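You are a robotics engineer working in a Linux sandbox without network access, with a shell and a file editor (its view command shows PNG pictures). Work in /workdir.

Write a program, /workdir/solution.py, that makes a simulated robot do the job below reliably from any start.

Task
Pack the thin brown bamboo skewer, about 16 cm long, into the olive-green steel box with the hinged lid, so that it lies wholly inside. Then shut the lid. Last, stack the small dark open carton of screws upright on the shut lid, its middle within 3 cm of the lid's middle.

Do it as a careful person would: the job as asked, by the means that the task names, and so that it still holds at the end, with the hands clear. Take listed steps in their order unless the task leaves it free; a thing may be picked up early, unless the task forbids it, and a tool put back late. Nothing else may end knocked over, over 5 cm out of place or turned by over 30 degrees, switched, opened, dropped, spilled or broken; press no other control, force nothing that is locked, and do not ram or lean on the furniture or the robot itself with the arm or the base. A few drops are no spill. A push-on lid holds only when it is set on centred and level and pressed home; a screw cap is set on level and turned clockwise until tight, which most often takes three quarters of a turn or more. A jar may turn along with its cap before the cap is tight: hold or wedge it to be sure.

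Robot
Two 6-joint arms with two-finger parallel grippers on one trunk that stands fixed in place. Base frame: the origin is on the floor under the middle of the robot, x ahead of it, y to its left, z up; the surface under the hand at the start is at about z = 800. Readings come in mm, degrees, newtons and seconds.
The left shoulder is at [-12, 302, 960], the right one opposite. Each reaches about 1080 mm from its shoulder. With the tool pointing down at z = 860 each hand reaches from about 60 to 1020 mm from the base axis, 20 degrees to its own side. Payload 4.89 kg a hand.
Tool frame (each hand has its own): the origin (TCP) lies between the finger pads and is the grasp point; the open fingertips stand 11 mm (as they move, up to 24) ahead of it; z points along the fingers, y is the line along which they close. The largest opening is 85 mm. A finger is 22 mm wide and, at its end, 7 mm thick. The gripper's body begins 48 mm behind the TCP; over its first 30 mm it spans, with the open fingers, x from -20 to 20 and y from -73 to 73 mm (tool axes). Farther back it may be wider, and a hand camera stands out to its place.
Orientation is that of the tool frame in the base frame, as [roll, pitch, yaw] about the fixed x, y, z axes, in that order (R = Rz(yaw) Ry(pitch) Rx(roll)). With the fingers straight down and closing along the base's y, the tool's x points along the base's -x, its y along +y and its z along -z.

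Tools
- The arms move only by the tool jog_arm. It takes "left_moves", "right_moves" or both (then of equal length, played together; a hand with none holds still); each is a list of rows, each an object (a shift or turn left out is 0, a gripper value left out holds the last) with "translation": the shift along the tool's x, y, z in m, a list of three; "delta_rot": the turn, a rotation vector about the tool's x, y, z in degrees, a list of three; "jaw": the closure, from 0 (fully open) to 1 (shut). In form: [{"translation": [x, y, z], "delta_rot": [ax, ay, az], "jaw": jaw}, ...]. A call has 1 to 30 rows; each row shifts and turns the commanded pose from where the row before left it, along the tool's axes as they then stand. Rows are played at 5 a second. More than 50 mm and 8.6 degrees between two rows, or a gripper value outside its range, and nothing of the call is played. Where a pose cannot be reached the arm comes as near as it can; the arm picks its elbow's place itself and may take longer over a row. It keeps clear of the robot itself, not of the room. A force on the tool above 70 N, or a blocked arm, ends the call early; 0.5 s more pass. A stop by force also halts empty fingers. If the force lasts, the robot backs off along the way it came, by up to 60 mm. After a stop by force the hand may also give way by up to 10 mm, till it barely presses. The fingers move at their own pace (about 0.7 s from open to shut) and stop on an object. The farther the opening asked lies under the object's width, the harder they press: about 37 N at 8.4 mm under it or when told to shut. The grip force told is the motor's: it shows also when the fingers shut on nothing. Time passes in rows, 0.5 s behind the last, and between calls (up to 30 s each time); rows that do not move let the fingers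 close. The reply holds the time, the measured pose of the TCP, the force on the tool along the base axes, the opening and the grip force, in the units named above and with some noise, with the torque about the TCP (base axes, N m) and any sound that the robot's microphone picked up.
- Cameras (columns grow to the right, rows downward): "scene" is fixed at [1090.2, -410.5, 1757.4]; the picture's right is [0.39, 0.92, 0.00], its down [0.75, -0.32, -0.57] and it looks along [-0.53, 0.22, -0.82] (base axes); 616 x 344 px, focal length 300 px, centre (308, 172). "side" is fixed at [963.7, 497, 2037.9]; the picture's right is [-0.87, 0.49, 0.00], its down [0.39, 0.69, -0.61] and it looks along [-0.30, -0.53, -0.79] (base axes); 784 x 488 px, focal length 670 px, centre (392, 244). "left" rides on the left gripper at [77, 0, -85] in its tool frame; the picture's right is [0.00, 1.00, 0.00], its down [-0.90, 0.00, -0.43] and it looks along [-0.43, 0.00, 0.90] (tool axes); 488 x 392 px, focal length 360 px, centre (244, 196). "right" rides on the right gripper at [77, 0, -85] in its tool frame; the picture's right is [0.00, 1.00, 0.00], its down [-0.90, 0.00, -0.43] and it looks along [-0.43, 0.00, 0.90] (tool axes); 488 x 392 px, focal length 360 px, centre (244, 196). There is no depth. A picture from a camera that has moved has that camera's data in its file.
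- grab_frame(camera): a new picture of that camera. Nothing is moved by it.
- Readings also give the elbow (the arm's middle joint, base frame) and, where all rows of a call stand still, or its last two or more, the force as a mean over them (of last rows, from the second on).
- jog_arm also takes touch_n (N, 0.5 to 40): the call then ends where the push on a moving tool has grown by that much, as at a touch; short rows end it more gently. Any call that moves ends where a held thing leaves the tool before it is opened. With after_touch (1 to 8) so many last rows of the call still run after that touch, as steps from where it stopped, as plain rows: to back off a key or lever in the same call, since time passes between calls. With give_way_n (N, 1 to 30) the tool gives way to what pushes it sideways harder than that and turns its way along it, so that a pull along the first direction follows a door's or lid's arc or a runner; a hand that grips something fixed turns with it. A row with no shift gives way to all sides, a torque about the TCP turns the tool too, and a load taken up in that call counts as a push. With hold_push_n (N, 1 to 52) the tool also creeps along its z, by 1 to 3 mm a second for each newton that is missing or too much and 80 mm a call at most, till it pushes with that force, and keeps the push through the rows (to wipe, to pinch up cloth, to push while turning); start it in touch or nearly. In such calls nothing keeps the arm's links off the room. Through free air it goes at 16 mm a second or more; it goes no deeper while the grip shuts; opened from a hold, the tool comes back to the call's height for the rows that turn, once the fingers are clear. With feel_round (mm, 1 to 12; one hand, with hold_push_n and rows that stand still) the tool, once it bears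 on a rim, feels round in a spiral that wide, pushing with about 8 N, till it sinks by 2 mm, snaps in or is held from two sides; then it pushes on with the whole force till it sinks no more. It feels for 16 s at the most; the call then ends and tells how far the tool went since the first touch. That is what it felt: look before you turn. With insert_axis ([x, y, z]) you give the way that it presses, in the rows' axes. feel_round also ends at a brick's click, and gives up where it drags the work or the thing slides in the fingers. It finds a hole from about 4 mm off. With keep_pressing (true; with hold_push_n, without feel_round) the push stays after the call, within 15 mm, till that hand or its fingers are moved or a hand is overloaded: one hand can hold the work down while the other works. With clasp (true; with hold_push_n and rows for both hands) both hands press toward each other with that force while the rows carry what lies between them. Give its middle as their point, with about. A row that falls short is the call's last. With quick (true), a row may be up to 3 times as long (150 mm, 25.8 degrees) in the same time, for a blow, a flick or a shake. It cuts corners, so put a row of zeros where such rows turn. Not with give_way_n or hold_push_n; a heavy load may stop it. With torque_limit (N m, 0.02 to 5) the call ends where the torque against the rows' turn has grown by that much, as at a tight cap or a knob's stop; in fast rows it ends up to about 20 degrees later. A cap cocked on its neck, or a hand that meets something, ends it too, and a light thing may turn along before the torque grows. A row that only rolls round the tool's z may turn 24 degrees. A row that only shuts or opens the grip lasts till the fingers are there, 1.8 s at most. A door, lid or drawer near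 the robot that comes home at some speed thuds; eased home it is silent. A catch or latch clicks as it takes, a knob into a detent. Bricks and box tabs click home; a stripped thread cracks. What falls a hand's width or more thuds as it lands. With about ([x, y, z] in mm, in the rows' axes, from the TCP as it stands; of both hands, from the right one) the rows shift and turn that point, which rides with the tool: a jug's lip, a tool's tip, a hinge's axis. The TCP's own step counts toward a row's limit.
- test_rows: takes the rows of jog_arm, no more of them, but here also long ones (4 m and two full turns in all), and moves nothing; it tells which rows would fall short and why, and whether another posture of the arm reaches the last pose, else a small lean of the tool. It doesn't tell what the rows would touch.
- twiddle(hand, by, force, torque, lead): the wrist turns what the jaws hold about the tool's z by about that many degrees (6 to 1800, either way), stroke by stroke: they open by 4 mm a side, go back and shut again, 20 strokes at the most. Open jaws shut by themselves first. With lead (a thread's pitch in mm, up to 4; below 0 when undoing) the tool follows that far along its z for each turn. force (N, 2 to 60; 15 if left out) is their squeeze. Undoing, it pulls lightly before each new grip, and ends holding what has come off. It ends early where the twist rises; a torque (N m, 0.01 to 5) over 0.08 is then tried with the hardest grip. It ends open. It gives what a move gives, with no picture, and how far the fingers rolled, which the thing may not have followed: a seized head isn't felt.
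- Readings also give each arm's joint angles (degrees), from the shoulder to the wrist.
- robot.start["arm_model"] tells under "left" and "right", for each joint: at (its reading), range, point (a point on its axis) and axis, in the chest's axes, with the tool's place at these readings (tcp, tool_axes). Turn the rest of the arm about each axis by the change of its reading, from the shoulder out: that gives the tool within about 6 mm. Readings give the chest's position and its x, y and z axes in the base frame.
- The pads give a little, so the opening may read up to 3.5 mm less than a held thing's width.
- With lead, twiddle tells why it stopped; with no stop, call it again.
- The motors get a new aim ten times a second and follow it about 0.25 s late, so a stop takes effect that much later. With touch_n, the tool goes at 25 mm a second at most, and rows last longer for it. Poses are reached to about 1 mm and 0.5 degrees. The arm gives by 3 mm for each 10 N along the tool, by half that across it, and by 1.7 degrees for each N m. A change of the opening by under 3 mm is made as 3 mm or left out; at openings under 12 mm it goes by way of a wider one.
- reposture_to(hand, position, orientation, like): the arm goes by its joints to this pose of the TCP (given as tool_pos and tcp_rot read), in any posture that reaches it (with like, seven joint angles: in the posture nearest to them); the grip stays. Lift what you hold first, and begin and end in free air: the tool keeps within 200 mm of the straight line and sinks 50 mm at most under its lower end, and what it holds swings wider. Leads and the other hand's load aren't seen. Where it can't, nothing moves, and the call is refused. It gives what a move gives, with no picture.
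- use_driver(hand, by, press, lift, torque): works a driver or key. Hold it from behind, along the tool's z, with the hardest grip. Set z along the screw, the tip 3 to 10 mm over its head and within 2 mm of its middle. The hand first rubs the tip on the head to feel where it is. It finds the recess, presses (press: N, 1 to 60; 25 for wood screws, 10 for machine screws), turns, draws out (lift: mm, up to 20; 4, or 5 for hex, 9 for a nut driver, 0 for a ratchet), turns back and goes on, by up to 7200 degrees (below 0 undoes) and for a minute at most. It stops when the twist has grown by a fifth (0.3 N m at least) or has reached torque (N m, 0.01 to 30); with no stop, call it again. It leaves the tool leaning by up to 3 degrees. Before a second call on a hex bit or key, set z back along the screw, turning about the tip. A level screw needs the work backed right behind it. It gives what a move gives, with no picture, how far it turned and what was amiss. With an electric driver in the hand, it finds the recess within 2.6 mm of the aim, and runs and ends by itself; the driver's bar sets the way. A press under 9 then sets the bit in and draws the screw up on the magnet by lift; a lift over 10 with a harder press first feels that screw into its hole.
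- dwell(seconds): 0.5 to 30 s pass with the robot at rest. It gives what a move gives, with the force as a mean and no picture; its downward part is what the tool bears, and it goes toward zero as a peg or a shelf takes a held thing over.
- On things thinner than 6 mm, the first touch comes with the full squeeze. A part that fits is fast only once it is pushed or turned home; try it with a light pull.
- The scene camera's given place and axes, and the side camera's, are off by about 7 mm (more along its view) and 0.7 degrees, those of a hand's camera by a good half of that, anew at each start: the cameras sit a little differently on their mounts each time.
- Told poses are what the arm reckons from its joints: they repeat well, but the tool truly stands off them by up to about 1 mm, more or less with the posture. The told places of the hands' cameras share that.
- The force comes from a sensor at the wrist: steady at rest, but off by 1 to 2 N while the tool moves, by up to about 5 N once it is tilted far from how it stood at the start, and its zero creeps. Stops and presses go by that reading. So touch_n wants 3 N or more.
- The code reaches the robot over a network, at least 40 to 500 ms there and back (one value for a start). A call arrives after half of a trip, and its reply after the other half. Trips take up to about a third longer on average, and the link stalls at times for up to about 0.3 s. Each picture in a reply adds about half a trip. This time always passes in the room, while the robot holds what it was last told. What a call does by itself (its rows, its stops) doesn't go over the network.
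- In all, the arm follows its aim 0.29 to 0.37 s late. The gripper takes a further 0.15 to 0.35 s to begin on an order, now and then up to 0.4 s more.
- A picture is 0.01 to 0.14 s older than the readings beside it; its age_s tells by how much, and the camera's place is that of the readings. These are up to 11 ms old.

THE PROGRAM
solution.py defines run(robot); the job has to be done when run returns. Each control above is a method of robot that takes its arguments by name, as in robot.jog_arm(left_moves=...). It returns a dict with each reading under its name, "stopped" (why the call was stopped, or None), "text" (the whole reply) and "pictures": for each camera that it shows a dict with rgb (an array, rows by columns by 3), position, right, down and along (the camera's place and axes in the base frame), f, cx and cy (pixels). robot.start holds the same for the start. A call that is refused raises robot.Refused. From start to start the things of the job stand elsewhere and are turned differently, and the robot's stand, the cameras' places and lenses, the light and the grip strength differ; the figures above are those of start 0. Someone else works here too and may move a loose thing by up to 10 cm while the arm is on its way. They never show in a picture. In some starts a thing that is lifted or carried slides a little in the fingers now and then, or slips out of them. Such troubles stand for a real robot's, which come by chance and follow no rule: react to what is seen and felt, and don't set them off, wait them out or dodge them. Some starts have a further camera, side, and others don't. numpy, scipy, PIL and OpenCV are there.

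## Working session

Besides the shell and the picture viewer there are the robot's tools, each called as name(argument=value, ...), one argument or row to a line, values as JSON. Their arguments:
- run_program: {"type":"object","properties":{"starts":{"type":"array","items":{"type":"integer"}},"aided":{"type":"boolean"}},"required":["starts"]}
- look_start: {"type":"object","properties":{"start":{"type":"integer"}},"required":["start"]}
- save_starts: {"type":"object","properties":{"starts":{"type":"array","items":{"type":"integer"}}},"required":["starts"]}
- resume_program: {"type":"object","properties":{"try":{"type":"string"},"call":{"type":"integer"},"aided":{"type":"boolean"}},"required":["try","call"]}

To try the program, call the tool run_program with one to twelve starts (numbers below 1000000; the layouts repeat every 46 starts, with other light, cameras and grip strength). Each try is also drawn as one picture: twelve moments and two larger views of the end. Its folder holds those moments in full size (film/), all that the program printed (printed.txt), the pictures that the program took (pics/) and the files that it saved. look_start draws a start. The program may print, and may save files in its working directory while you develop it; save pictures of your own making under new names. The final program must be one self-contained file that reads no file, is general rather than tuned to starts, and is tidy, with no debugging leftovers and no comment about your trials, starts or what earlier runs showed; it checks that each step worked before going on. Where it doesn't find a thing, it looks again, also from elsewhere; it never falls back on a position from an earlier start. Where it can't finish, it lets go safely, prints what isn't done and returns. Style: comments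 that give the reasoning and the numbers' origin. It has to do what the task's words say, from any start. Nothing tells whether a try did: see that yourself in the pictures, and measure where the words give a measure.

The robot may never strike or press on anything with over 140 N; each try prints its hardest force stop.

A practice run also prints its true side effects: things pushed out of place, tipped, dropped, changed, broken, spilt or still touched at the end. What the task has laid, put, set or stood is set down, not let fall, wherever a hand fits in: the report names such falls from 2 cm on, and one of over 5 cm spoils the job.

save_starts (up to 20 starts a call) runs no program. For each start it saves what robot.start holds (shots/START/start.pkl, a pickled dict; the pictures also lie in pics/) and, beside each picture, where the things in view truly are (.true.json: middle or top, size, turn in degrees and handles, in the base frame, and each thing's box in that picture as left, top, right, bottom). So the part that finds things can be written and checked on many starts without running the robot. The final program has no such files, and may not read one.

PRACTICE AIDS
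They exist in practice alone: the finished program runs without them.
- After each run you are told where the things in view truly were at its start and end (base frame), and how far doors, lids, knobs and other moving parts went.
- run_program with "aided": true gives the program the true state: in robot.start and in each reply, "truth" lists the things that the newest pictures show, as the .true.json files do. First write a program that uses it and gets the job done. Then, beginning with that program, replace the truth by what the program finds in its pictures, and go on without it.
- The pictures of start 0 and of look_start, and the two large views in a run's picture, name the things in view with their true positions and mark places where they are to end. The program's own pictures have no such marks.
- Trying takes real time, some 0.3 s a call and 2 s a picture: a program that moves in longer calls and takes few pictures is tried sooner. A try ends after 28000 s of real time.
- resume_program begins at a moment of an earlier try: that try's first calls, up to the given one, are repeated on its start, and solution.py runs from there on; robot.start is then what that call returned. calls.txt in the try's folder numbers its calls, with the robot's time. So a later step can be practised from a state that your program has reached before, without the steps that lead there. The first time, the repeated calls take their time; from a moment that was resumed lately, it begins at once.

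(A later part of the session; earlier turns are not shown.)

```bash
cd /workdir && sed -n 420,900p solution.py
```

```text
        turned = rot(Z, yaw).T
        full = agreed(views, lambda v: v.dark * v.grey, places[:, None] + inside @ turned).mean(1)
        # The thing itself hides the bench behind it, so one view that shows it bare is enough.
        bare = np.max([v.sample(1 - v.dark * v.grey, places[:, None] + around @ turned) for v in views], axis=0)
        return full * bare.mean(1) ** 2

    return best_places(score_at, seeds, np.arange(0, 180, 15), (70, 180), 0.3)


def seek_rim(view, rough):
    """The pose on rough's level and within 140 mm of it at which most of a rim shows round a dark inside.

    Every place and turn is tried, since the carton's dark shape runs together with shadows and the box.
    """
    size, reach, options = 200, 140, []
    ticks = np.arange(-size, size + 1.0)
    plan = view.sample(view.light, rough.at(level_grid(ticks, RIM[0, 2])))      # from above, a pixel for a mm
    for yaw in range(-90, 90, 3):
        light = cv2.warpAffine(plan, cv2.getRotationMatrix2D((size, size), -yaw, 1), plan.shape)
        line, score = cv2.dilate(light, np.ones((3, 3))), 0
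        for axis, sign in itertools.product((0, 1), (-1, 1)):
            inside = np.roll(light, 4 * sign, axis)
            step = np.clip(line - inside, 0, 0.2) * (inside < INSIDE_LIGHT)     # a strong side makes up for no other
            side = cv2.blur(step, np.roll((int(1.8 * RIM_HALF[1 - axis]) | 1, 1), axis))
            score += np.roll(side, -sign * int(RIM_HALF[axis]), axis)
        score = score[size - reach:size + reach, size - reach:size + reach]
        place = np.array(np.unravel_index(score.argmax(), score.shape)) - reach
        options.append((score.max(), rough.turned(Z, yaw) @ Pose.upright(*place, 0, 0)))
    return max(options, key=lambda option: option[0])[1]


def fit_carton(view, rough):
    """The carton's pose near rough, and the share of its pale rim that shows; 0 if it is some other thing."""
    carton, found, _ = fit_outline(view, rim_edge(view), lambda pose: [pose.at(RIM)], seek_rim(view, rough), 8, 0.35)
    across, border = np.arange(-8, 3.1, 0.5), []
    for quarter in range(4):
        out, length = np.roll(RIM_HALF, quarter)
        strip = lattice(out + across, np.linspace(-0.85, 0.85, 30) * length, [RIM[0, 2]])
        strip = carton.turned(Z, 90 * quarter).at(strip).reshape(len(across), -1, 3)
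        seen = view.sees(strip).all(0)
        if seen.mean() < 0.5:
            return carton, 0.0
        light = view.sample(view.light, strip[:, seen])
        # Each side of the rim is one straight line, so it outlasts a median along it; chance edges don't.
        # It is some 0.27 of the bench's light over the inside, and a third of that at the worst.
        profile = np.median(light, axis=1)
        if profile[across >= -3].max() - profile[across <= -4].mean() < 0.075:
            return carton, 0.0
        border.extend(light[(across >= -5) & (across <= -3)].ravel())
    # Ragged dark things have edges everywhere too, but the bench shows through them; the box isn't grey.
    grey = view.sample(view.grey, carton.at(level_grid(np.arange(-22, 23, 2), RIM[0, 2]))).mean()
    return carton, np.mean(found > 0.08) if np.percentile(border, 90) < INSIDE_LIGHT and grey > 0.4 else 0.0


class Stick(NamedTuple):
    """A straight brown stretch: its two ends, and for each whether it was seen to end there."""
    ends: np.ndarray
    closed: tuple

    @property
    def length(self):
        return np.linalg.norm(self.ends[1] - self.ends[0])

    def misfit(self):
        """How unlike the whole skewer it is, in mm. The point tapers out of sight, by 8 mm as a rule."""
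        return abs(self.length - (SKEWER_LENGTH - 8)) + 16 * self.closed.count(False)

    @property
    def middle(self):
        return self.ends.mean(0)

    @property
    def direction(self):
        return unit(self.ends[1] - self.ends[0])

    @property
    def pose(self):
        """Its frame on the bench."""
        return Pose.upright(*self.middle[:2], TABLE_Z, np.degrees(np.arctan2(*self.direction[1::-1])))


def trace_stick(view, start, direction):
    """Follow a thin, level brown line that passes near start."""
    along, across = np.arange(-200.0, 201.0), np.arange(-6, 6.1, 0.5)
    for _ in range(3):
        sideways = np.cross(Z, direction)
        strip = start + along[:, None, None] * direction + across[:, None] * sideways
        brown = view.sample(view.brown, strip)
        flank = np.maximum(brown[:, :3].mean(1), brown[:, -3:].mean(1))
        ridge = np.maximum(brown - flank[:, None], 0)
        seen = view.sees(strip[:, 8:17]).all(1)
        height = ridge[:, 6:19].max(1) * seen
        level = np.percentile(height[np.abs(along) < 25], 75)
        if level < 0.04:
            return None
        # Glare may break the line for a few mm; longer gaps end it.
        on = cv2.morphologyEx(np.uint8(height > 0.35 * level)[:, None], cv2.MORPH_CLOSE, np.ones((9, 1))).ravel()
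        runs = np.split(np.flatnonzero(on), np.flatnonzero(np.diff(np.flatnonzero(on)) > 1) + 1)
        run = max(runs, key=lambda r: np.sum(np.abs(along[r]) < 40))
        if len(run) < 25:
            return None
        weight = ridge[run] ** 2
        offset = weight @ across / (weight.sum(1) + 1e-9)
        slope, intercept = np.polyfit(along[run], offset, 1, w=height[run] + 1e-6)
        ends = np.array([start + s * direction + (intercept + slope * s) * sideways for s in along[run[[0, -1]]]])
        start, direction = ends.mean(0), unit(ends[1] - ends[0])
    if np.percentile(np.abs(offset - intercept - slope * along[run]), 85) > 1.2:
        return None                                        # bent like a wire
    if np.median(flank[run]) > 0.1:
        return None                                        # a joint or grain of the wooden floor
    closed = (bool(seen[max(run[0] - 6, 0)]), bool(seen[min(run[-1] + 6, len(along) - 1)]))
    return Stick(ends, closed)


def find_sticks(view, z, centre, radius):
    """Thin straight brown lines at height z within radius of centre, the skewer's length first."""
    plane = level_grid(np.arange(-radius, radius, 1.5), z) + [*centre[:2], 0]
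    brown = view.sample(view.brown * view.free, plane)
    # A top-hat 13 mm wide keeps thin lines and drops wide brown things such as the floor.
    thin = cv2.morphologyEx(brown, cv2.MORPH_TOPHAT, cv2.getStructuringElement(cv2.MORPH_ELLIPSE, (9, 9)))
    count, labels, stats, _ = cv2.connectedComponentsWithStats(np.uint8(thin > 0.05))
    sticks = []
    for k in range(1, count):
        if np.hypot(*stats[k, 2:4]) * 1.5 < 30:
            continue
        points = plane[labels == k]
        direction = np.linalg.svd(points - points.mean(0), full_matrices=False)[2][0]
        stick = trace_stick(view, points.mean(0), direction)
        if stick and 50 < stick.length < SKEWER_LENGTH + 20:
            sticks.append(stick)
    return sorted(sticks, key=Stick.misfit)


# ----------------------------------------------------------------------------- arm model
# Moving parts are rows of balls (x, y, z, radius); an obstacle is a function that gives the
# distance of points from it.
def beads(a, b, radius):
    count = int(1.5 * np.linalg.norm(np.subtract(b, a)) / radius) + 2
    return np.column_stack([np.linspace(a, b, count), np.full(count, radius)])


def carried(balls, pose):
    return np.column_stack([pose.at(balls[:, :3]), balls[:, 3]])


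def hand_balls(opening):
    """Palm, camera, cable block and finger linkages in the tool frame."""
    tip, half = tip_length(opening), opening / 2
    parts = [beads((0, 0, -88), (0, 0, -160), 38), beads((83, 0, -99), (45, 0, -130), 26),
             beads((-60, 0, -150), (-30, 0, -150), 25)]
    for x, sign in lattice((-7, 7), (-1, 1)):
        line = np.array([(x, half + 3, tip - 4), (x, half + 8, tip - 30), (x, half + 26, tip - 51),
                         (x, 55 + half / 6, -63 - half / 2)]) * [1, sign, 1]
        parts += [beads(a, b, 4.5) for a, b in zip(line, line[1:])]
    return np.vstack(parts)


def block(pose, middle, half):
    def distance(points):
        beyond = np.abs(pose.local(points) - middle) - half
        return np.linalg.norm(np.maximum(beyond, 0), axis=1) + np.minimum(beyond.max(1), 0)
    return distance


def cloud(balls):
    return lambda points: (cdist(points, balls[:, :3]) - balls[:, 3]).min(1)


def below(z):
    return lambda points: points[:, 2] - z


def lid_obstacles(box, angle):
    lid = lid_frame(box, angle)
    return [block(lid, LID_MIDDLE, LID_HALF),
            block(lid, BAR - 14 * Z, [BAR_HALF_LENGTH, BAR_RADIUS, 14 + BAR_RADIUS])]   # bar and its legs


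class Chain:
    """Kinematics of one arm, from the joint axes that the robot tells."""

    def __init__(self, start, side):
        model = start["arm_model"][side]
        chest = Pose(np.array(start["chest position"], float), np.array(start["chest axes"]).T)
        self.real = [i for i, (low, high) in enumerate(model["range"]) if high > low]
        self.home = np.array(model["at"])[self.real]
        self.points = chest.at(np.array(model["point"])[self.real])
        self.axes = [unit(chest.R @ model["axis"][i]) for i in self.real]
        axes = Rotation.from_matrix(chest.R @ np.array(model["tool_axes"]).T).as_matrix()
        self.tool, self.base = Pose(chest.at(model["tcp"]), axes), self.points[0]
        self.limits = np.array(model["range"])[self.real] + [6, -6]
        self.limits[1, 0] = -40      # leaning back farther, the elbow would come near the trunk
        self.limits[2, 0] = 16       # so bent, the elbow keeps more reach in hand than the model errs
        self.limits[4] = 30, 150     # the wrist stays well away from its singular postures

    def forward(self, joints):
        """The tool's pose, and a point and the axis of each joint."""
        link, points, axes = Pose(np.zeros(3), np.eye(3)), [], []
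        for point, axis, change in zip(self.points, self.axes, joints - self.home):
            points.append(link.at(point))
            axes.append(link.R @ axis)
            turn = rot(axis, change)
            link = Pose(link.at(point - turn @ point), link.R @ turn)
        return Pose(link.at(self.tool.p), link.R @ self.tool.R), np.array(points), np.array(axes)

    def solve(self, goal, near=None):
        """Joints for the goal, found on from near or else in the starting posture; None if out of reach."""
        joints = self.home.copy() if near is None else near.copy()
        if near is None:
            bearing = [np.degrees(np.arctan2(*(pose.p - self.base)[1::-1])) for pose in (self.tool, goal)]
            joints[0] += (bearing[1] - bearing[0]) * self.axes[0][2]
            tool, _, axes = self.forward(joints)
            joints[5] += tool.R @ turn_between(tool.R, goal.R) @ axes[5]
        for _ in range(25):
            tool, points, axes = self.forward(joints)
            # A radian counts as 200 mm, the length of the hand.
            error = np.r_[goal.p - tool.p, 200 * tool.R @ np.radians(turn_between(tool.R, goal.R))]
            if np.abs(error).max() < 0.3:
                if near is None:
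                    joints[5] = (joints[5] + 180) % 360 - 180
                return joints if np.all((joints > self.limits[:, 0]) & (joints < self.limits[:, 1])) else None
            jacobian = np.column_stack([np.cross(axes, tool.p - points), 200 * axes])
            step = np.degrees(jacobian @ np.linalg.solve(jacobian.T @ jacobian + 50 * np.eye(6), error))
            joints += step * min(1, 30 / np.abs(step).max())
            joints[2] = max(joints[2], 2)
        return None

    def balls(self, joints, hand):
        """Balls of the column and upper arm, of the forearm, and of the wrist with the given hand."""
        tool, points, axes = self.forward(joints)
        elbow = points[2] + axes[1] * ((points[1] - points[2]) @ axes[1])
        flange = points[5] - 100 * tool.R[:, 2]
        upper = [beads(self.base - 150 * Z, self.base, 65), beads(self.base, points[1], 62),
                 beads(points[1], elbow, 52), beads(elbow, points[2], 58)]
        wrist = [beads(points[3], points[4], 44), beads(points[4], flange, 44), beads(flange, points[5], 42)]
        return np.vstack(upper), beads(points[2], points[3], 42), np.vstack(wrist + [carried(hand, tool)])

    def room(self, joints, hand, obstacles):
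        """Distances of the arm, but for its shoulder, from each of the obstacles and from itself."""
        upper, forearm, end = self.balls(joints, hand)
        links = np.vstack([upper[np.linalg.norm(upper[:, :3] - self.base, axis=1) > 250], forearm])
        # The straighter the arm, the farther its elbow sinks if the model errs by 4 mm in reach.
        nearness = np.clip(1 - np.linalg.norm(links[:, :3] - forearm[0, :3], axis=1) / 450, 0, 1)
        links[:, 3] += nearness * 4 / np.tan(np.radians(max(joints[2], 10) / 2))
        moving = np.vstack([links, end])
        return np.array([*((obstacle(moving[:, :3]) - moving[:, 3]).min() for obstacle in obstacles),
                         (cloud(upper)(end[:, :3]) - end[:, 3]).min() - SELF_MARGIN,
                         (cloud(forearm)(end[-len(hand):, :3]) - hand[:, 3]).min()])

    def can_follow(self, poses, hand, obstacles, margin, joints=None):
        """Whether the arm reaches the poses one after the other, with margin of room all the way."""
        for pose, least in zip(poses, np.broadcast_to(margin, (len(poses), len(obstacles) + 2))):
            joints = self.solve(pose, joints)
            if joints is None or np.any(self.room(joints, hand, obstacles) < least):
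                return False
        return True

    def route(self, joints, start, goal, hand, obstacles):
        """A way through free air: straight, else over the top, drawn in to keep in reach. None if there is none."""
        end = self.solve(goal)
        if end is None:
            return None
        # The way keeps TRAVEL_MARGIN from each obstacle. Where an end has less, it has to gain room as it
        # leaves that end sideways, since the arm cuts corners.
        ends = [(pose.p, self.room(q, hand, obstacles) - 4) for pose, q in ((start, joints), (goal, end))]
        gain = np.r_[np.full(len(obstacles), 0.15), 0, 0]
        # The hand turns the way round that it would if the joints ran straight, so the wrist never
        # winds past its stop. Its lean changes evenly, so what is level at both ends stays level.
        turns = [start.headed(0).toward(goal.headed(0), t).headed(self.forward(joints + t * (end - joints))[0].yaw).R
                 for t in np.linspace(0, 1, 13)[1:-1]]
        for height, inward in ((0, 0), (190, 0), (270, 0), (270, 90), (340, 0), (340, 170), (0, 170)):
            up, down = (self.lifted(pose, max(TABLE_Z + height - pose.p[2], 0), inward) for pose in (start, goal))
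            across = [Pose(p, R) for p, R in zip(np.linspace(up.p, down.p, 13)[1:-1], turns)]
            path = spaced([start, up, *across, down, goal], TRAVEL_STEP)
            margins = [room + np.outer([flat_distance(pose.p, p) for pose in path], gain) for p, room in ends]
            if self.can_follow(path, hand, obstacles, np.minimum(np.minimum(*margins), TRAVEL_MARGIN), joints):
                return path
        return None

    def lifted(self, pose, up, inward=0.0):
        return pose.shifted(up * Z + inward * unit((self.base - pose.p) * [1, 1, 0]))


def spaced(poses, step):
    """Evenly spaced poses along the given ones, without the first: at most step mm and 7 degrees apart."""
    lengths = [max(np.linalg.norm(b.p - a.p) / step, np.linalg.norm(turn_between(a.R, b.R)) / 7, 1e-6)
               for a, b in zip(poses, poses[1:])]
    marks = np.r_[0, np.cumsum(lengths)]
    places = np.interp(np.linspace(0, marks[-1], int(marks[-1]) + 2)[1:], marks, np.arange(len(poses)))
    legs = np.minimum(places.astype(int), len(poses) - 2)
    return [poses[leg].toward(poses[leg + 1], place - leg) for leg, place in zip(legs, places)]


# ----------------------------------------------------------------------------- moving
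class Setback(Exception):
    """A step went wrong in a way that looking again and trying anew may mend."""


class Hand:
    """One arm with its gripper and camera. Moves start from the measured pose, so errors don't add up."""

    def __init__(self, robot, side):
        self.robot, self.side = robot, side
        self.chain = Chain(robot.start, side)
        self.note(robot.start)
        self.load = None            # balls of what it holds, in the tool frame
        self.shifts, self.weights = [np.zeros(3)], [0.01]      # estimates of the camera's mounting error
        self.start_view = self.view_of(robot.start)

    def note(self, reply):
        read = {key: np.array(reply[f"{self.side}_{key}"], float)
                for key in ("tool_pos", "tcp_rot", "joint angles", "force", "grip_width")}
        self.pose = Pose(read["tool_pos"], Rotation.from_euler("xyz", read["tcp_rot"], degrees=True).as_matrix())
        self.joints, self.force = read["joint angles"][self.chain.real], read["force"]
        self.opening = float(read["grip_width"])

    def balls(self, opening=None):
        own = hand_balls(self.opening if opening is None else opening)
        return own if self.load is None else np.vstack([own, self.load])

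    def view_of(self, reply):
        picture = reply["pictures"][self.side]
        if self.opening > FULL_OPENING - 2:
            shift, support = camera_shift(picture, self.pose, self.opening)
            self.shifts.append(shift)
            self.weights.append(support ** 10)      # pads seen against something dark hardly count
        shift = np.average(self.shifts, axis=0, weights=self.weights)
        return View(picture, self.pose.R @ shift, finger_solids(self.pose, self.opening))

    def look(self):
        return self.view_of(self.robot.grab_frame(camera=self.side))

    def play(self, rows, **guard):
        """Play rows; returns why they were stopped, or None."""
        for first in range(0, len(rows), 30):
            try:
                reply = self.robot.jog_arm(**{f"{self.side}_moves": rows[first:first + 30]}, **guard)
            except self.robot.Refused as refusal:
                raise Setback(f"a move was refused ({refusal})") from refusal
            self.note(reply)
            if reply["stopped"] and "left the tool" in reply["stopped"]:
                raise Setback("what the hand held has slipped out")
            if reply["stopped"]:
                return reply["stopped"]
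        return None

    def rows(self, poses):
        return [{"translation": (a.local(b.p) / 1000).tolist(), "delta_rot": turn_between(a.R, b.R).tolist()}
                for a, b in zip([self.pose, *poses], poses)]

    def can_reach(self, poses):
        """The controller's own word on up to 30 poses; nothing moves."""
        return "would fall short" not in self.robot.test_rows(**{f"{self.side}_moves": self.rows(poses)})["text"]

    def follow(self, poses, opening=None, **guard):
        jaw = {} if opening is None else {"jaw": 1 - opening / FULL_OPENING}
        return self.play([{**row, **jaw} for row in self.rows(poses)], **guard)

    def go(self, poses, opening=None):
        """Follow the poses through free air and make sure that the last one is reached."""
        stopped = self.follow(poses, opening)
        if stopped or np.linalg.norm(self.pose.p - poses[-1].p) > 12:
            raise Setback(f"the {self.side} arm fell short of its goal ({stopped or 'out of reach'})")

    def line(self, *goals, step=20, opening=None):
        self.go(spaced([self.pose, *goals], step), opening)

    def probe(self, goal, touch=4, step=4.0):
        """Go straight toward goal; True if the hand touched something on the way."""
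        return bool(self.follow(spaced([self.pose, goal], step), touch_n=touch))

    def bear_down(self, depth, push):
        """Lower the hand by up to depth, till it presses on something with push. True if it does."""
        free, goal = self.force[2], self.pose.shifted(-depth * Z)
        for _ in range(4):
            if not self.probe(goal, 3, step=2.5):       # slowly: the stop comes late, and steel doesn't give
                return False
            # At a touch the hand eases off again, and the sensor's noise may feign one.
            for _ in range(5):
                if self.force[2] - free > push:
                    return True
                self.follow([self.pose.shifted(-0.7 * Z)])
        return False

    def grip(self, opening):
        self.play([{"jaw": 1 - opening / FULL_OPENING}])

    def closed_on(self, width):
        """Whether the fingers have just met a thing of that width."""
        return abs(self.opening - width) < 0.3 * width ** 0.5 + 1.5     # pads give, and card more so

    def holds(self, width):
        """Whether it is still there, if only by a narrower part after sliding."""
        return self.opening > 0.45 * width


# ----------------------------------------------------------------------------- grips
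class Cargo(NamedTuple):
    """A thing to carry. Its frame stands on its underside, with x along its length."""
    name: str
    width: float        # between the pads
    opening: float      # of the fingers as they come and go
    put_rises: tuple    # heights over its place, best first, from which the hand looks before it sinks
    peep: float         # a ray this far back from the tool's z is clear of fingers and load
    balls: np.ndarray   # its bulk, for planning
    grips: list         # (cost, tool pose in the thing's frame)


def grip_at(point, pitch, pads):
    """Tool pose that has its own point pads at point, closing across x, the camera's side raised by pitch."""
    axes = pointing_down(X) @ rot(Y, pitch)
    return Pose(np.asarray(point, float) - axes @ pads, axes)


# The very tips take the skewer: an upright hand with their whole width, a pitched one with their lower
# corner. Loose film may lie under its middle 110 mm and would be pinched along, so they keep to an end.
SKEWER = Cargo("skewer", 2 * SKEWER_RADIUS, 18.0, (235, 150), 12.0,
               beads((-SKEWER_LENGTH / 2, 0, 6), (SKEWER_LENGTH / 2, 0, 6), 6),
               [(pitch - 2 * end, grip_at((end * (62 if pitch else 66), 0, SKEWER_RADIUS), pitch,
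                                          (-9 if pitch else 0, 0, tip_length(4) - SKEWER_RADIUS)))
                for pitch, end in lattice((0, 9, 18, 27), (-1, 1))])
# 30 mm up, the pads cover the carton's widest part, and their slim ends fit beside the lid's handle.
CARTON = Cargo("carton", 2 * CARTON_HALF[1], FULL_OPENING, (100, 65), 3.0,
               beads((-25, 0, 30), (25, 0, 30), 38),
               [(abs(pitch) + 0.5 * abs(along) + 3 * (height - 30), grip_at((along, 0, height), pitch, (0, 0, 0)))
                for pitch, along, height in lattice((0, -12, 12, 24), (0, 20), (30, 35))])

# The carton's middle goes this far toward the hinge from the box's, so that a finger, opened by
# 4 mm, fits between it and the handle. 30 mm are allowed, less 5 for the error of seeing.
STACK_OFFSET, STACK_TOLERANCE = 17.0, 25.0
HANDLE_OPENING = 20.0      # leaves 6 mm to the bar on each side, and as much to the lid


def handle_grip(box, angle, side, open_lean, shut_lean, pitch):
    """Tool pose on the handle's bar with the lid at angle, the tips 10 mm past the bar's middle.

    The bar rolls between the pads, so the hand only has to lean back enough to clear the open lid.
    """
    lean = shut_lean + (open_lean - shut_lean) * angle / LID_OPEN
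    axes = box.R @ rot(X, -lean) @ pointing_down(side * X) @ rot(Y, pitch)
    return Pose(lid_frame(box, angle).at(BAR) - 14 * axes[:, 2], axes)


def lookout(above, goal, peep):
    """The pose above a goal on the box, slid along it till an end of the box shows on the camera's ray at peep."""
    eye, ray = goal.local(above.at(CAMERA_AT)), goal.R.T @ above.R @ rot(Y, -peep) @ Z
    seen = eye[0] - eye[2] * ray[0] / ray[2]
    return above.shifted((np.copysign(BOX_HALF[0], seen) - seen) * goal.R[:, 0])


# ----------------------------------------------------------------------------- the job
class Job:
    def __init__(self, robot):
        self.robot = robot
        self.hands = [Hand(robot, side) for side in ("right", "left")]
        self.active = None          # the hand that moved last
        self.parked = []
        self.start_views = [hand.start_view for hand in self.hands] + [
            View(picture) for camera, picture in robot.start["pictures"].items() if camera in ("scene", "side")]
        self.box, self.lid_angle = None, LID_OPEN
        self.last_seen = {}         # name of a cargo: pose where it was last seen or let go
        self.cargo, self.taken_at = None, None      # what is being carried, and the tool's pose at its grasp
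        self.tried = []             # (hand, pose) of each grasp begun so far
        self.blocked = []           # places where a finger has met something on its way down
        self.setbacks = 0           # in the present step

    # ------------------------------------------------------------------------- getting about
    @staticmethod
    def rest_pose(hand):
        """High up beside the robot, where the arm hides nothing and leaves the other one room."""
        outward = np.sign(hand.chain.base[1])
        rest = Pose(hand.chain.base + [340, 200 * outward, 270], pointing_down((-1, -0.6 * outward)))
        return rest if hand.load is None else Pose(rest.p, hand.pose.headed(rest.yaw).R)

    def robot_obstacles(self, hand):
        other = next(h for h in self.hands if h is not hand)
        joints = other.chain.solve(self.rest_pose(other))
        resting = other.chain.balls(other.joints if joints is None else joints, other.balls())
        trunk = block(Pose(np.zeros(3), np.eye(3)), 0, [45 + SELF_MARGIN, 45 + SELF_MARGIN, 2000])
        return [trunk, cloud(np.vstack(resting) + [0, 0, 0, ARM_MARGIN])]
```

```bash
cd /workdir && sed -n 900,1444p solution.py
```

```text
    def box_obstacles(self):
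        if self.box is None:        # it may be anywhere
            return [below(TABLE_Z + OPEN_HEIGHT)]
        return [block(self.box, Z * BOX_HALF[2], BOX_HALF), *lid_obstacles(self.box, self.lid_angle)]

    def obstacles(self, hand):
        return self.robot_obstacles(hand) + self.box_obstacles()

    def route(self, hand, goal, opening, start=None, load=None):
        """A way through free air to goal, from the hand's pose or from start; None if there is none."""
        joints = hand.joints if start is None else hand.chain.solve(start)
        balls = hand.balls(opening) if load is None else np.vstack([hand_balls(opening), load])
        if joints is None or not hand.chain.can_follow([goal], balls, self.obstacles(hand), 5):
            return None
        obstacles = self.obstacles(hand) + [below(CLUTTER_Z)]
        # If it can, the way also clears the box wherever someone may have slid it meanwhile.
        height = OPEN_HEIGHT if self.lid_angle else LID_TOP + BAR[2]
        slid = [block(self.box, 0, [BOX_HALF[0] + 100, BOX_HALF[1] + 160, height])] if self.box else []
        for others in (obstacles + slid, obstacles):
            path = hand.chain.route(joints, hand.pose if start is None else start, goal, balls, others)
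            if path:
                return path
        return None

    def park(self, hand):
        if hand not in self.parked:
            path = self.route(hand, self.rest_pose(hand), hand.opening)
            if path is None:
                raise Setback(f"the {hand.side} arm has no free way to its rest")
            hand.go(path)
            self.parked.append(hand)

    def travel(self, hand, path, opening=None):
        """Take the other arm out of the way, then go."""
        self.park(next(h for h in self.hands if h is not hand))
        self.active, self.parked = hand, [h for h in self.parked if h is not hand]
        hand.go(path, opening)

    def change_cost(self, hand):
        return 0 if self.active in (hand, None) else 1

    def retry_cost(self, hand, pose):
        """How often a grasp like this has been begun before; then another one is the better bet."""
        alike = sum(h is hand and np.linalg.norm(p.p - pose.p) < 30 and np.linalg.norm(p.R - pose.R) < 0.5
                    for h, p in self.tried)
        # What was in one finger's way would stop either hand there, however it is turned.
        return alike + 2 * sum(flat_distance(place, pose.p) < 40 for place in self.blocked)

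    # ------------------------------------------------------------------------- finding
    def look_at(self, point, distance):
        """A hand's view down on point from about that far. After each setback it is from another side."""
        options, depths, box = [], np.linspace(0, 1, 30), self.box_obstacles()
        # The carton would fill the picture and must not be tipped, so then the other hand looks.
        for hand in [h for h in self.hands if h.load is None or self.cargo is not CARTON]:
            wanted = hand.pose.yaw + 100 * self.setbacks
            for tilt, heading, extra in lattice((10, 25, 40, 52), range(0, 360, 30), (0, 80, 160)):
                axes = pointing_down(rot(Z, heading) @ X) @ rot(Y, CAMERA_TILT - tilt)
                pose = Pose(point - axes @ (CAMERA_AT + (distance + extra) * rot(Y, -CAMERA_TILT) @ Z), axes)
                # How far the box juts into the cone of sight, which is as wide as the skewer is long.
                ray = np.linspace(pose.at(CAMERA_AT), point, len(depths))
                hidden = max(0, *((80 * depths - obstacle(ray)).max() for obstacle in box))
                cost = (4 * tilt + 0.6 * extra + 0.3 * abs((heading - wanted + 180) % 360 - 180) + 3 * hidden
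                        + 70 * self.change_cost(hand) + 0.1 * flat_distance(pose.p, hand.chain.base))
                if max(pose.p[0], pose.at(-200 * Z)[0]) < LOOKOUT_X:
                    options.append((cost, hand, pose))
        for _, hand, pose in sorted(options, key=lambda option: option[0]):
            opening = FULL_OPENING if hand.load is None else None
            obstacles = self.obstacles(hand) + [below(CLUTTER_Z)]
            path = hand.chain.can_follow([pose], hand.balls(opening), obstacles, 20) and self.route(hand, pose, opening)
            if path:
                self.travel(hand, path, opening)
                return hand.look()
        return None

    def overviews(self):
        """Sets of wide views: those of the start, then new ones from high over the bench, part by part."""
        yield self.start_views
        for x, y in ((620, -80), (520, -380), (520, 300), (850, -150), (850, 150)):
            view = self.look_at(np.array([x, y, TABLE_Z]), 520)
            if view:
                yield [view]

    def search(self, name, last, guess, sight):
        """Look closely where the thing last was, then wherever the wide views suggest it."""
        found = last and sight(last)
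        for views in () if found else self.overviews():
            found = next(filter(None, map(sight, guess(views))), None)
            if found:
                break
        if not found:
            raise Setback(f"the {name} was not found")
        return found

    def find_box(self):
        last = self.box
        self.box, self.lid_angle, _ = self.search("box", last, lambda views: guess_box(views, self.lid_angle)[:1],
                                                  lambda rough: self.sight_box(rough, last))

    def sight_box(self, rough, last):
        """The box as a near view shows it, taken anew if it isn't about in the picture's middle."""
        for _ in range(2):
            view = self.look_at(rough.p + 60 * Z, 370)
            if not view:
                return None
            guesses = [rough] + guess_box([view], LID_OPEN) + guess_box([view], 0.0)
            fits = [fit for pose in guesses for fit in fit_box_and_lid(view, pose)]
            # Shut, the box looks alike both ways round, but nobody turns it that far.
            fits = [fit for fit in fits if fit.lid_angle or not last or fit.pose.R[:, 0] @ last.R[:, 0] > 0]
            fit = max(fits, key=lambda option: option.support)
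            if fit.support > 0.55 and flat_distance(fit.pose.p, rough.p) < 60:
                return fit
            rough = fit.pose
        return None

    def refit_box(self, view, trust=1.0):
        """Correct the box's pose, by the share trust, from a near view; False if it isn't where it was."""
        fit = fit_box(view, self.box, self.lid_angle, 10)
        if fit.support < 0.5 or flat_distance(fit.pose.p, self.box.p) > 10:
            return False
        self.box = self.box.toward(fit.pose, trust)
        return True

    def find_skewer(self):
        """The skewer's pose, from a near view that shows both its ends."""
        def guess(views):
            sticks = [stick for view in views for stick in find_sticks(view, TABLE_Z + 2, (700, 0), 600)]
            sticks.sort(key=Stick.misfit)
            return [stick.pose for stick in sticks if stick.length > 110 or not all(stick.closed)][:3]

        def sight(rough):
            for _ in range(2):
                view = self.look_at(rough.p, 330)
                if not view:
                    return None
                # The wooden floor may show through the gap at the hinge, as a thin brown line.
                view.mask(self.box.at(corners(HINGE, [BOX_HALF[0], 5, 5])))
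                sticks = find_sticks(view, TABLE_Z + 3, rough.p, 240)
                if not sticks:
                    return None
                rough = sticks[0].pose
                if sticks[0].misfit() < 16:
                    return rough
            return None

        self.last_seen["skewer"] = self.search("skewer", self.last_seen.get("skewer"), guess, sight)
        return self.last_seen["skewer"]

    def find_carton(self):
        """The carton's pose, on the bench or on the lid, from a near view of its rim."""
        def sight(rough):
            for _ in range(2):
                view = self.look_at(rough.p + 40 * Z, 290)
                if not view:
                    return None
                fits = [fit_carton(view, Pose.upright(*rough.p[:2], z, 0)) for z in (TABLE_Z, TABLE_Z + LID_TOP)]
                # It can stand on the lid's level only over the box, and on the bench only beside it.
                fits = [(pose, support) for pose, support in fits
                        if support >= RIM_SUPPORT and abs(pose.p[2] - self.level(pose.p)) < 1]
                if not fits:
                    return None
                carton, _ = max(fits, key=lambda fit: fit[1])
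                if flat_distance(carton.p, rough.p) < 70:
                    if self.over_box(carton.p):
                        self.refit_box(view)        # seen in one picture, the two share the camera's error
                    return carton
                rough = carton
            return None

        self.last_seen["carton"] = self.search("carton", self.last_seen.get("carton"), guess_carton, sight)
        return self.last_seen["carton"]

    def over_box(self, points, margin=0.0):
        return np.all(np.abs(self.box.local(points)[..., :2]) < BOX_HALF[:2] - margin)

    def bare_spots(self):
        """Places between the arms where the bench is bare for a thing and the fingers round it."""
        view = self.look_at(np.array([620.0, 30.0, TABLE_Z]), 520)
        patch = lattice(np.arange(-95, 96, 5), np.arange(-60, 61, 5), [0])
        spots = [Pose.upright(x, y, TABLE_Z, yaw)
                 for x, y, yaw in lattice(range(480, 781, 40), range(-200, 281, 40), (0, 60, 120))]
        spots = [spot for spot in spots if view and view.bare(spot.at(patch))]
        return sorted(spots, key=lambda spot: flat_distance(spot.p, 600 * X)
                      + 3 * max(260 - flat_distance(spot.p, self.box.p), 0))

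    # ------------------------------------------------------------------------- planning
    def plan_put(self, hand, cargo, held, goals, fixtures, start=None):
        """The way to a pose over one of the goals, for a thing that has the pose held in the tool frame.

        Returns the tool's pose at that goal, and the way; None if there is none.
        """
        obstacles = self.robot_obstacles(hand) + fixtures
        for rise, goal in itertools.product(cargo.put_rises, goals):
            put = goal @ held.inverse
            above = put.shifted(rise * Z)
            if hand.chain.can_follow([put, put.toward(above, 0.2), above], hand_balls(cargo.width), obstacles, 3):
                if self.over_box(goal.p):
                    above = lookout(above, goal, cargo.peep)
                path = self.route(hand, above, cargo.width, start, carried(cargo.balls, held))
                if path:
                    return put, path
        return None

    def plan_take(self, cargo, pose, goals, fixtures):
        """The plainest grip with which one hand can take the thing at pose and set it at one of the goals."""
        options = []
        for hand, way, (cost, grip) in itertools.product(self.hands, both_ways(pose), cargo.grips):
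            take = way @ grip
            # Costs count in degrees of pitch. The nearer arm and the nearer end leave most reach in hand.
            cost += 8 * self.change_cost(hand) + 12 * self.retry_cost(hand, take)
            cost += 0.01 * flat_distance(pose.p, hand.chain.base) + 0.06 * take.p[0]
            options.append((cost, hand, take, grip.inverse))
        options.sort(key=lambda option: option[0])
        obstacles = {hand: self.obstacles(hand) for hand in self.hands}
        for margin in (12, 5):
            for _, hand, take, held in options:
                # At full stretch the hand can only rise while it draws in.
                above = next((above for above in (hand.chain.lifted(take, RISE, inward) for inward in (0, 50))
                              if hand.chain.can_follow([take], hand_balls(cargo.opening), obstacles[hand], margin)
                              and hand.chain.can_follow([take.toward(above, t) for t in (0.3, 0.65, 1)],
                                                        hand_balls(FULL_OPENING), obstacles[hand], margin)), None)
                path = (above and self.plan_put(hand, cargo, held, goals, fixtures, above)
                        and self.route(hand, above, FULL_OPENING))
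                if path:
                    return hand, take, held, path
        return None

    # ------------------------------------------------------------------------- carrying
    def carry(self, cargo, pose, find, goals, fixtures):
        """Take the thing at pose to one of goals(), by way of a bare spot if no one grip does it."""
        plan = self.plan_take(cargo, pose, goals(), fixtures())
        if plan is None:
            for spot in self.bare_spots()[:12]:
                plan = (self.plan_take(cargo, spot, goals(), fixtures())
                        and self.plan_take(cargo, pose, both_ways(spot), self.box_obstacles()))
                if plan:
                    hand, held = self.take(cargo, *plan)
                    self.put(hand, cargo, held, lambda: both_ways(spot), self.box_obstacles)
                    plan = self.plan_take(cargo, find(), goals(), fixtures())
                    break
        if plan is None:
            raise Setback(f"no arm can bring the {cargo.name} to the box")
        hand, held = self.take(cargo, *plan)
        self.put(hand, cargo, held, goals, fixtures)

    def take(self, cargo, hand, take, held, path):
        """Take the thing and lift it. Returns the hand and the thing's pose in the tool frame."""
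        self.tried.append((hand, take))
        self.travel(hand, path, FULL_OPENING)
        above = path[-1]
        (self.close_on_skewer if cargo is SKEWER else self.close_on_carton)(hand, take, held, above)
        hand.grip(0)
        if not hand.closed_on(cargo.width):
            hand.grip(cargo.opening)        # before rising, lest something else comes along
            raise Setback(f"the fingers missed the {cargo.name}")
        self.cargo, self.taken_at, hand.load = cargo, hand.pose, carried(cargo.balls, held)
        hand.line(hand.pose.shifted(12 * Z), step=5)
        hand.line(Pose(above.p, hand.pose.R), step=15)
        self.check_hold(hand)
        return hand, held

    def check_hold(self, hand):
        if not hand.holds(self.cargo.width):
            raise Setback(f"the {self.cargo.name} has slipped out")

    def close_on_skewer(self, hand, take, held, above):
        """Bring the open fingertips down on the bench on both sides of the skewer."""
        def sink(goal, step):
            if hand.probe(goal, touch=6, step=step):
                self.blocked.append(goal.p)
                raise Setback("a finger met something beside the skewer")

        sink(take.toward(above, 0.3), 5)
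        expected = take @ held
        sticks = [stick for stick in find_sticks(hand.look(), TABLE_Z + 3, expected.p, 110)
                  if np.abs(expected.local(stick.ends)[:, 1]).max() < 15]
        if not sticks:
            raise Setback("the skewer is no longer where it was seen")
        # From so near, its line and the end by the fingers show to a millimetre or two.
        ends = expected.local(sticks[0].ends)
        near = np.argmin(np.linalg.norm(sticks[0].ends - take.p, axis=1))
        (x, y, _), slope = ends[near], np.divide(*(ends[1] - ends[0])[1::-1])
        slide = x - np.copysign(SKEWER_LENGTH / 2 - 1, held.inverse.p[0]) if sticks[0].closed[near] else 0
        correction = Pose.upright(slide, y + slope * (slide - x), 0, np.degrees(np.arctan(slope)))
        slant, take = 0.3 * (above.p - take.p), expected @ correction @ held.inverse
        hand.line(take.shifted(slant), step=10)
        hand.grip(SKEWER.opening)
        sink(take.shifted(12 * Z), 4)
        # Pads that don't bear on the bench ride over so thin a thing.
        if not hand.bear_down(22, 2.0):
            raise Setback("the fingers didn't reach the bench")

    def close_on_carton(self, hand, take, held, above):
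        """Bring the open fingers down on both sides of the carton."""
        hand.line(take.toward(above, 0.7))
        expected = take @ held
        carton, support = fit_carton(hand.look(), expected)
        if support < RIM_SUPPORT or np.abs(carton.at(RIM) - expected.at(RIM)).max() > 20:
            raise Setback("the carton is no longer where it was seen")
        slant, take = 0.35 * (above.p - take.p), carton @ held.inverse
        hand.line(take.shifted(slant), step=10)
        if (hand.probe(take.shifted(35 * Z)) or hand.probe(take)) and hand.pose.p[2] > take.p[2] + 6:
            raise Setback("a finger met something beside the carton")

    def put(self, hand, cargo, held, goals, fixtures):
        """Set the held thing down at one of goals(), which follow the box if that is moved."""
        sure = not self.over_box(goals()[0].p)
        for _ in range(3):
            plan = self.plan_put(hand, cargo, held, goals(), fixtures())
            if plan is None:
                raise Setback(f"the {hand.side} arm can't set the {cargo.name} down")
            put, path = plan
            self.travel(hand, path)
            self.check_hold(hand)
            if sure or self.refit_box(self.look_past(hand, held)):
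                break
            # A full view tells whether the box was moved or only showed badly.
            before = self.box
            self.find_box()
            sure = flat_distance(before.p, self.box.p) < 10
        else:
            raise Setback("the box could not be made out under the hand")
        put = min((goal @ held.inverse for goal in goals()), key=lambda pose: np.linalg.norm(pose.R - put.R))
        above = Pose(np.r_[put.p[:2], hand.pose.p[2]], put.R)
        hand.line(above, put.shifted(45 * Z), step=16)
        # The carton weighs 6 N, which the lid has to take over; the skewer weighs next to nothing.
        touched = hand.bear_down(55, 1.0 if cargo is SKEWER else 5.0)
        # A thing that has slid in the fingers touches early, but not as early as on the handle (31 mm) or
        # the rim. The carton's taper tells of a longer slide: 3 mm for each mm that the fingers have closed.
        if not touched or hand.pose.p[2] > put.p[2] + 24 + 3 * max(cargo.width - hand.opening, 0):
            raise Setback(f"the {cargo.name} didn't come down where it should")
        self.release(hand, hand.pose @ held)
        hand.line(Pose(hand.pose.p + 45 * Z, put.R), above, step=12)

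    def look_past(self, hand, held):
        view = hand.look()
        if self.cargo is CARTON:
            view.mask((hand.pose @ held).at(corners(Z * CARTON_HALF[2], CARTON_HALF + 1)))
        return view

    def release(self, hand, pose):
        if self.cargo is SKEWER:
            hand.follow([hand.pose.shifted(1.5 * Z)])       # so that the tips don't drag on the floor
        hand.grip(max(self.cargo.width + 8, 14))
        self.last_seen[self.cargo.name] = Pose.upright(*pose.p[:2], self.level(pose.p), pose.yaw)
        self.cargo, hand.load = None, None

    def level(self, point):
        return TABLE_Z + (LID_TOP if self.box and not self.lid_angle and self.over_box(point) else 0)

    def nudge(self, carton, goals):
        """Slide the carton along its length, out from beside the box, till the fingers fit round it."""
        view = self.look_at(carton.p, 420)
        for distance, way in itertools.product(range(40, 181, 20), both_ways(carton)):
            # The carton itself hides the first 25 mm of the bench ahead.
            ahead = way.at(lattice(CARTON_HALF[0] + np.arange(25, distance + 10, 5), np.arange(-25, 26, 5), [0]))
            moved = way.shifted(distance * way.R[:, 0])
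            if not (view and view.bare(ahead) and self.plan_take(CARTON, moved, goals, [])):
                continue
            for hand, side in itertools.product(sorted(self.hands, key=self.change_cost), (1, -1)):
                # The back of a shut finger pushes; it stands 15 mm off the hand's axis there.
                begin = way @ Pose(np.array([-CARTON_HALF[0] - 30, 0, 38]), pointing_down(side * Y))
                end = begin.shifted((distance + 15) * way.R[:, 0])
                stroke = [begin.shifted(RISE * Z), begin, begin.toward(end, 0.5), end, end.shifted(RISE * Z)]
                path = (hand.chain.can_follow(stroke, hand_balls(0), self.obstacles(hand), 5)
                        and self.route(hand, stroke[0], 0))
                if path:
                    self.travel(hand, path, 0)
                    hand.line(begin.shifted(60 * Z))
                    if hand.probe(begin) or hand.probe(end, touch=20):
                        raise Setback("something is in the way of sliding the carton")
                    hand.line(end.shifted(-10 * way.R[:, 0]), stroke[-1], step=10)
                    self.last_seen[CARTON.name] = moved
                    return True
        return False

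    # ------------------------------------------------------------------------- the lid
    def plan_swing(self, angles):
        """The hand, its grip on the handle and its way there, so that it can follow the lid through the angles."""
        def cost(hand, side, open_lean, shut_lean, pitch):
            grasp = handle_grip(self.box, angles[0], side, open_lean, shut_lean, pitch)
            return (1.5 * (30 - open_lean) + abs(shut_lean) / 3 + 0.7 * abs(pitch)
                    + 8 * self.change_cost(hand) + 20 * self.retry_cost(hand, grasp))

        options = sorted(itertools.product(self.hands, (1, -1), (30, 22, 15), (0, 20, -20), (0, 15, -15, 30)),
                         key=lambda option: cost(*option))
        for hand, *grip in options:
            arc = [handle_grip(self.box, angle, *grip) for angle in angles]
            before, after = (pose.shifted(-70 * pose.R[:, 2]) for pose in (arc[0], arc[-1]))
            stroke = [before, *arc[::3], after]
            path = (hand.chain.can_follow(stroke, hand_balls(HANDLE_OPENING), self.robot_obstacles(hand), 5)
                    and self.route(hand, before, HANDLE_OPENING))
            if path:
                return hand, grip, path
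        raise Setback("no arm can follow the lid's handle")

    def swing_lid(self, goal):
        """Lead the lid by its handle to the angle goal, since it would slam if it were let fall."""
        angles = np.linspace(self.lid_angle, goal, 29)
        hand, grip, path = self.plan_swing(angles)
        self.tried.append((hand, handle_grip(self.box, angles[0], *grip)))
        self.travel(hand, path, HANDLE_OPENING)
        # From here the lid shows edge on, so this view is no better than the one before.
        if not self.refit_box(hand.look(), trust=0.3):
            raise Setback("the box is no longer where it was seen")
        arc = [handle_grip(self.box, angle, *grip) for angle in angles]
        if not hand.can_reach(arc):
            raise Setback(f"the {hand.side} arm would fall short half way round")
        hand.line(arc[0].shifted(-35 * arc[0].R[:, 2]), step=12)
        if hand.probe(arc[0]) and np.linalg.norm(hand.pose.p - arc[0].p) > 6:
            raise Setback("a finger met the lid or its handle")
        hand.grip(0)
        if not hand.closed_on(2 * BAR_RADIUS):
            hand.grip(HANDLE_OPENING)
            raise Setback("the fingers missed the handle")
        if not hand.follow(arc[1:-1], touch_n=15):
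            # The last degrees go by touch. The bar may have crept between the pads, so the aim lies beyond.
            hand.probe(handle_grip(self.box, goal + 2 if goal else -6, *grip), 10, step=0.7)
        gaps = [np.linalg.norm(hand.pose.p - pose.p) for pose in arc]
        stuck = gaps[-1] > max(7, gaps[-2])
        if stuck:
            hand.follow(arc[np.argmin(gaps)::-1], touch_n=15)       # back to where it rests by itself
        hand.grip(HANDLE_OPENING)
        if stuck:
            raise Setback("something stops the lid")
        self.lid_angle = goal
        self.back_off(hand)

    # ------------------------------------------------------------------------- the three steps
    def pack(self):
        """Lay the skewer along the middle of the box's floor, and see that it lies there."""
        def goals():
            return both_ways(self.box.shifted(BOX_FLOOR * Z))

        def fixtures():
            # The closed hand just fits between the long walls, along the box and in its middle.
            half = [BOX_WALL / 2, *BOX_HALF[1:]]
            ends = [block(self.box, [sign * (BOX_HALF[0] - half[0]), 0, half[2]], half) for sign in (-1, 1)]
            return ends + lid_obstacles(self.box, self.lid_angle)

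        def packed(skewer):
            # Looked at from above, an end that lay on the rim would seem to be beyond the floor's edge.
            return self.over_box(skewer.at(np.outer((-1, 1), X) * (SKEWER_LENGTH / 2 - 8)))

        self.find_box()
        if not self.lid_angle:
            self.swing_lid(LID_OPEN)
        skewer = self.find_skewer()
        if not packed(skewer):
            self.carry(SKEWER, skewer, self.find_skewer, goals, fixtures)
            if not packed(self.find_skewer()):
                raise Setback("the skewer isn't inside the box")

    def shut(self):
        """Shut the lid, and see that it is shut."""
        self.find_box()
        if self.lid_angle:
            self.swing_lid(0.0)
            self.find_box()
        if self.lid_angle:
            raise Setback("the lid is still open")

    def stack(self):
        """Stand the carton on the lid beside the handle, and see that it is near enough to the middle."""
        def goals():
            return both_ways(self.box @ Pose.upright(0, STACK_OFFSET, LID_TOP, 0))

        def stacked(carton):
            return carton.p[2] > TABLE_Z + LID_TOP / 2 and flat_distance(carton.p, self.box.p) < STACK_TOLERANCE

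        if self.setbacks:
            self.shut()
        carton = self.find_carton()
        if not stacked(carton):
            if not self.plan_take(CARTON, carton, goals(), []) and self.nudge(carton, goals()):
                carton = self.find_carton()
            self.carry(CARTON, carton, self.find_carton, goals, list)
            if not stacked(self.find_carton()):
                raise Setback("the carton isn't on the lid's middle")

    # ------------------------------------------------------------------------- after a setback
    @staticmethod
    def back_off(hand):
        """Draw the hand back along its fingers, the way it came, till it is over all low things."""
        distance = max(70.0, CLUTTER_Z + 50 - hand.pose.p[2])
        hand.follow(spaced([hand.pose, hand.pose.shifted(-distance * hand.pose.R[:, 2])], 12))

    def recover(self):
        """Get the working hand empty and clear; what it still holds goes back to where it was taken."""
        hand = next((h for h in self.hands if h.load is not None), self.active)
        if self.cargo:
            hand.grip(0)        # after a slip the fingers need time to shut
        if self.cargo and not hand.holds(self.cargo.width):
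            point = hand.pose.p
            self.last_seen[self.cargo.name] = Pose.upright(*point[:2], self.level(point), hand.pose.yaw)
            self.cargo, hand.load = None, None
        if hand and hand.pose.p[2] < TABLE_Z + 230:
            self.back_off(hand)
        if self.cargo:
            over = self.taken_at.shifted(30 * Z)
            path = self.route(hand, hand.chain.lifted(over, 100, 40), self.cargo.width)
            if path:
                self.travel(hand, path)
                hand.line(over)
            if not hand.bear_down(hand.pose.p[2] - TABLE_Z, 1.0):
                raise Setback(f"the {self.cargo.name} can't be set down")
            self.release(hand, hand.pose)
            self.back_off(hand)

    def attempt(self, step):
        """Do the step, with new tries after setbacks. Returns the last setback, or None when it is done."""
        trouble, self.setbacks = None, 0
        while self.setbacks < TRIES:
            try:
                if trouble:
                    self.recover()
                step()
                return None
            except Setback as setback:
                print(f"Setback: {setback}.")
                trouble, self.setbacks = setback, self.setbacks + 1
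        return trouble

    def leave(self):
        if self.setbacks == TRIES:
            self.recover()
        for hand in self.hands:
            self.park(hand)


def run(robot):
    """Do the three steps in their order, then take both arms out of the way."""
    job = Job(robot)
    steps = {"pack the skewer": job.pack, "shut the lid": job.shut, "stack the carton": job.stack}
    for number, step in enumerate(steps.values()):
        trouble = job.attempt(step)
        if trouble:
            print(f"Not done, because {trouble}: {', '.join(list(steps)[number:])}.")
            break
    else:
        print("Done: the skewer is packed, the lid shut and the carton stacked on it.")
    try:
        job.leave()
    except Setback as setback:
        print(f"The arms are not at rest: {setback}.")
```

```bash
cd /workdir && for s in 50628 50610 50644 50607; do echo == $s; cat runs/048_start$s/printed.txt; done; cat dev/sheet.py
```

```text
== 50628
Setback: what the hand held has slipped out.
Setback: a finger met something beside the carton.
Setback: what the hand held has slipped out.
Done: the skewer is packed, the lid shut and the carton stacked on it.
== 50610
Done: the skewer is packed, the lid shut and the carton stacked on it.
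== 50644
Setback: what the hand held has slipped out.
Setback: the fingers missed the skewer.
Setback: what the hand held has slipped out.
Setback: what the hand held has slipped out.
Done: the skewer is packed, the lid shut and the carton stacked on it.
== 50607
Setback: no arm can bring the skewer to the box.
Setback: what the hand held has slipped out.
Setback: what the hand held has slipped out.
Done: the skewer is packed, the lid shut and the carton stacked on it.
import sys,glob
from PIL import Image, ImageDraw
run=glob.glob('/workdir/runs/'+sys.argv[1])[0]; lo,hi=int(sys.argv[2]),int(sys.argv[3])
fs=[f for f in sorted(glob.glob(run+'/pics/*.png')) if lo<=int(f.split('/')[-1][:3])<=hi]
w,h,cols=325,261,6
S=Image.new('RGB',(w*cols,h*((len(fs)+cols-1)//cols)))
for i,f in enumerate(fs):
    im=Image.open(f).convert('RGB').resize((w,h)); ImageDraw.Draw(im).text((4,4),f.split('/')[-1],fill=(255,0,0)); S.paste(im,((i%cols)*w,(i//cols)*h))
S.save('/workdir/out/m.png')
```

```bash
cd /workdir && python3 dev/sheet.py 048_start50628 0 999 && cp out/m.png out/m_50628.png && python3 dev/sheet.py 048_start50610 0 999 && cp out/m.png out/m_50610.png && python3 dev/sheet.py 048_start50644 0 999 && cp out/m.png out/m_50644.png; ls runs/048_start50610; cut -c1-200 runs/048_start50610/calls.txt | head -120
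```

```text
calls.txt
film
film.png
pics
printed.txt
solution.py
1 4.5 s jog_arm
2 6.7 s jog_arm
3 6.9 s grab_frame
4 11.1 s jog_arm
5 11.3 s grab_frame
6 14.1 s jog_arm
7 14.3 s grab_frame
8 19.2 s jog_arm
9 24.8 s jog_arm
10 30.1 s jog_arm
11 30.3 s grab_frame
12 31.4 s jog_arm
13 33.5 s jog_arm
14 36.1 s jog_arm
15 38.2 s jog_arm
16 39.2 s jog_arm
17 40.2 s jog_arm
18 42.1 s jog_arm
19 43.5 s jog_arm
20 46.3 s jog_arm
21 49.4 s jog_arm
22 52.6 s jog_arm
23 57.5 s jog_arm
24 58.6 s jog_arm
25 59.6 s jog_arm
26 61.0 s jog_arm
27 65.8 s jog_arm
28 67.5 s jog_arm
29 67.7 s grab_frame
30 74.0 s jog_arm
31 79.0 s jog_arm
32 79.2 s grab_frame
33 80.4 s jog_arm
34 82.8 s jog_arm
35 85.2 s jog_arm
36 87.4 s jog_arm
37 88.5 s jog_arm
38 89.5 s jog_arm
39 91.1 s jog_arm
40 92.5 s jog_arm
41 95.3 s jog_arm
42 100.6 s jog_arm
43 100.8 s grab_frame
44 103.4 s jog_arm
45 108.3 s jog_arm
46 109.3 s jog_arm
47 110.3 s jog_arm
48 111.8 s jog_arm
49 115.2 s jog_arm
50 120.8 s jog_arm
51 121.1 s grab_frame
52 128.2 s jog_arm
53 130.0 s jog_arm
54 133.2 s jog_arm
55 133.4 s grab_frame
56 137.6 s jog_arm
57 137.7 s grab_frame
58 138.1 s test_rows
59 139.7 s jog_arm
60 142.3 s jog_arm
61 143.9 s jog_arm
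62 152.6 s jog_arm
63 157.9 s jog_arm
64 159.3 s jog_arm
65 161.3 s jog_arm
66 163.1 s jog_arm
67 163.3 s grab_frame
68 167.9 s jog_arm
69 168.1 s grab_frame
70 170.0 s jog_arm
71 171.4 s jog_arm
72 171.6 s grab_frame
73 173.9 s jog_arm
74 175.5 s jog_arm
75 178.1 s jog_arm
76 180.4 s jog_arm
77 181.8 s jog_arm
78 184.4 s jog_arm
79 186.9 s jog_arm
80 187.1 s grab_frame
81 189.2 s jog_arm
82 194.1 s jog_arm
83 195.1 s jog_arm
84 196.1 s jog_arm
85 197.2 s jog_arm
86 198.2 s jog_arm
87 200.0 s jog_arm
88 202.7 s jog_arm
89 204.2 s jog_arm
90 204.3 s grab_frame
91 207.6 s jog_arm
92 207.8 s grab_frame
93 212.0 s jog_arm
94 212.2 s grab_frame
95 216.7 s jog_arm
96 219.9 s jog_arm
97 220.1 s grab_frame
98 223.6 s jog_arm
99 226.7 s jog_arm
100 226.9 s grab_frame
101 232.4 s jog_arm
102 232.6 s grab_frame
103 235.2 s jog_arm
104 235.4 s grab_frame
105 240.9 s jog_arm
106 243.3 s jog_arm
107 243.5 s grab_frame
108 246.2 s jog_arm
109 249.0 s jog_arm
110 249.2 s grab_frame
111 251.8 s jog_arm
112 252.0 s grab_frame
113 256.0 s jog_arm
```

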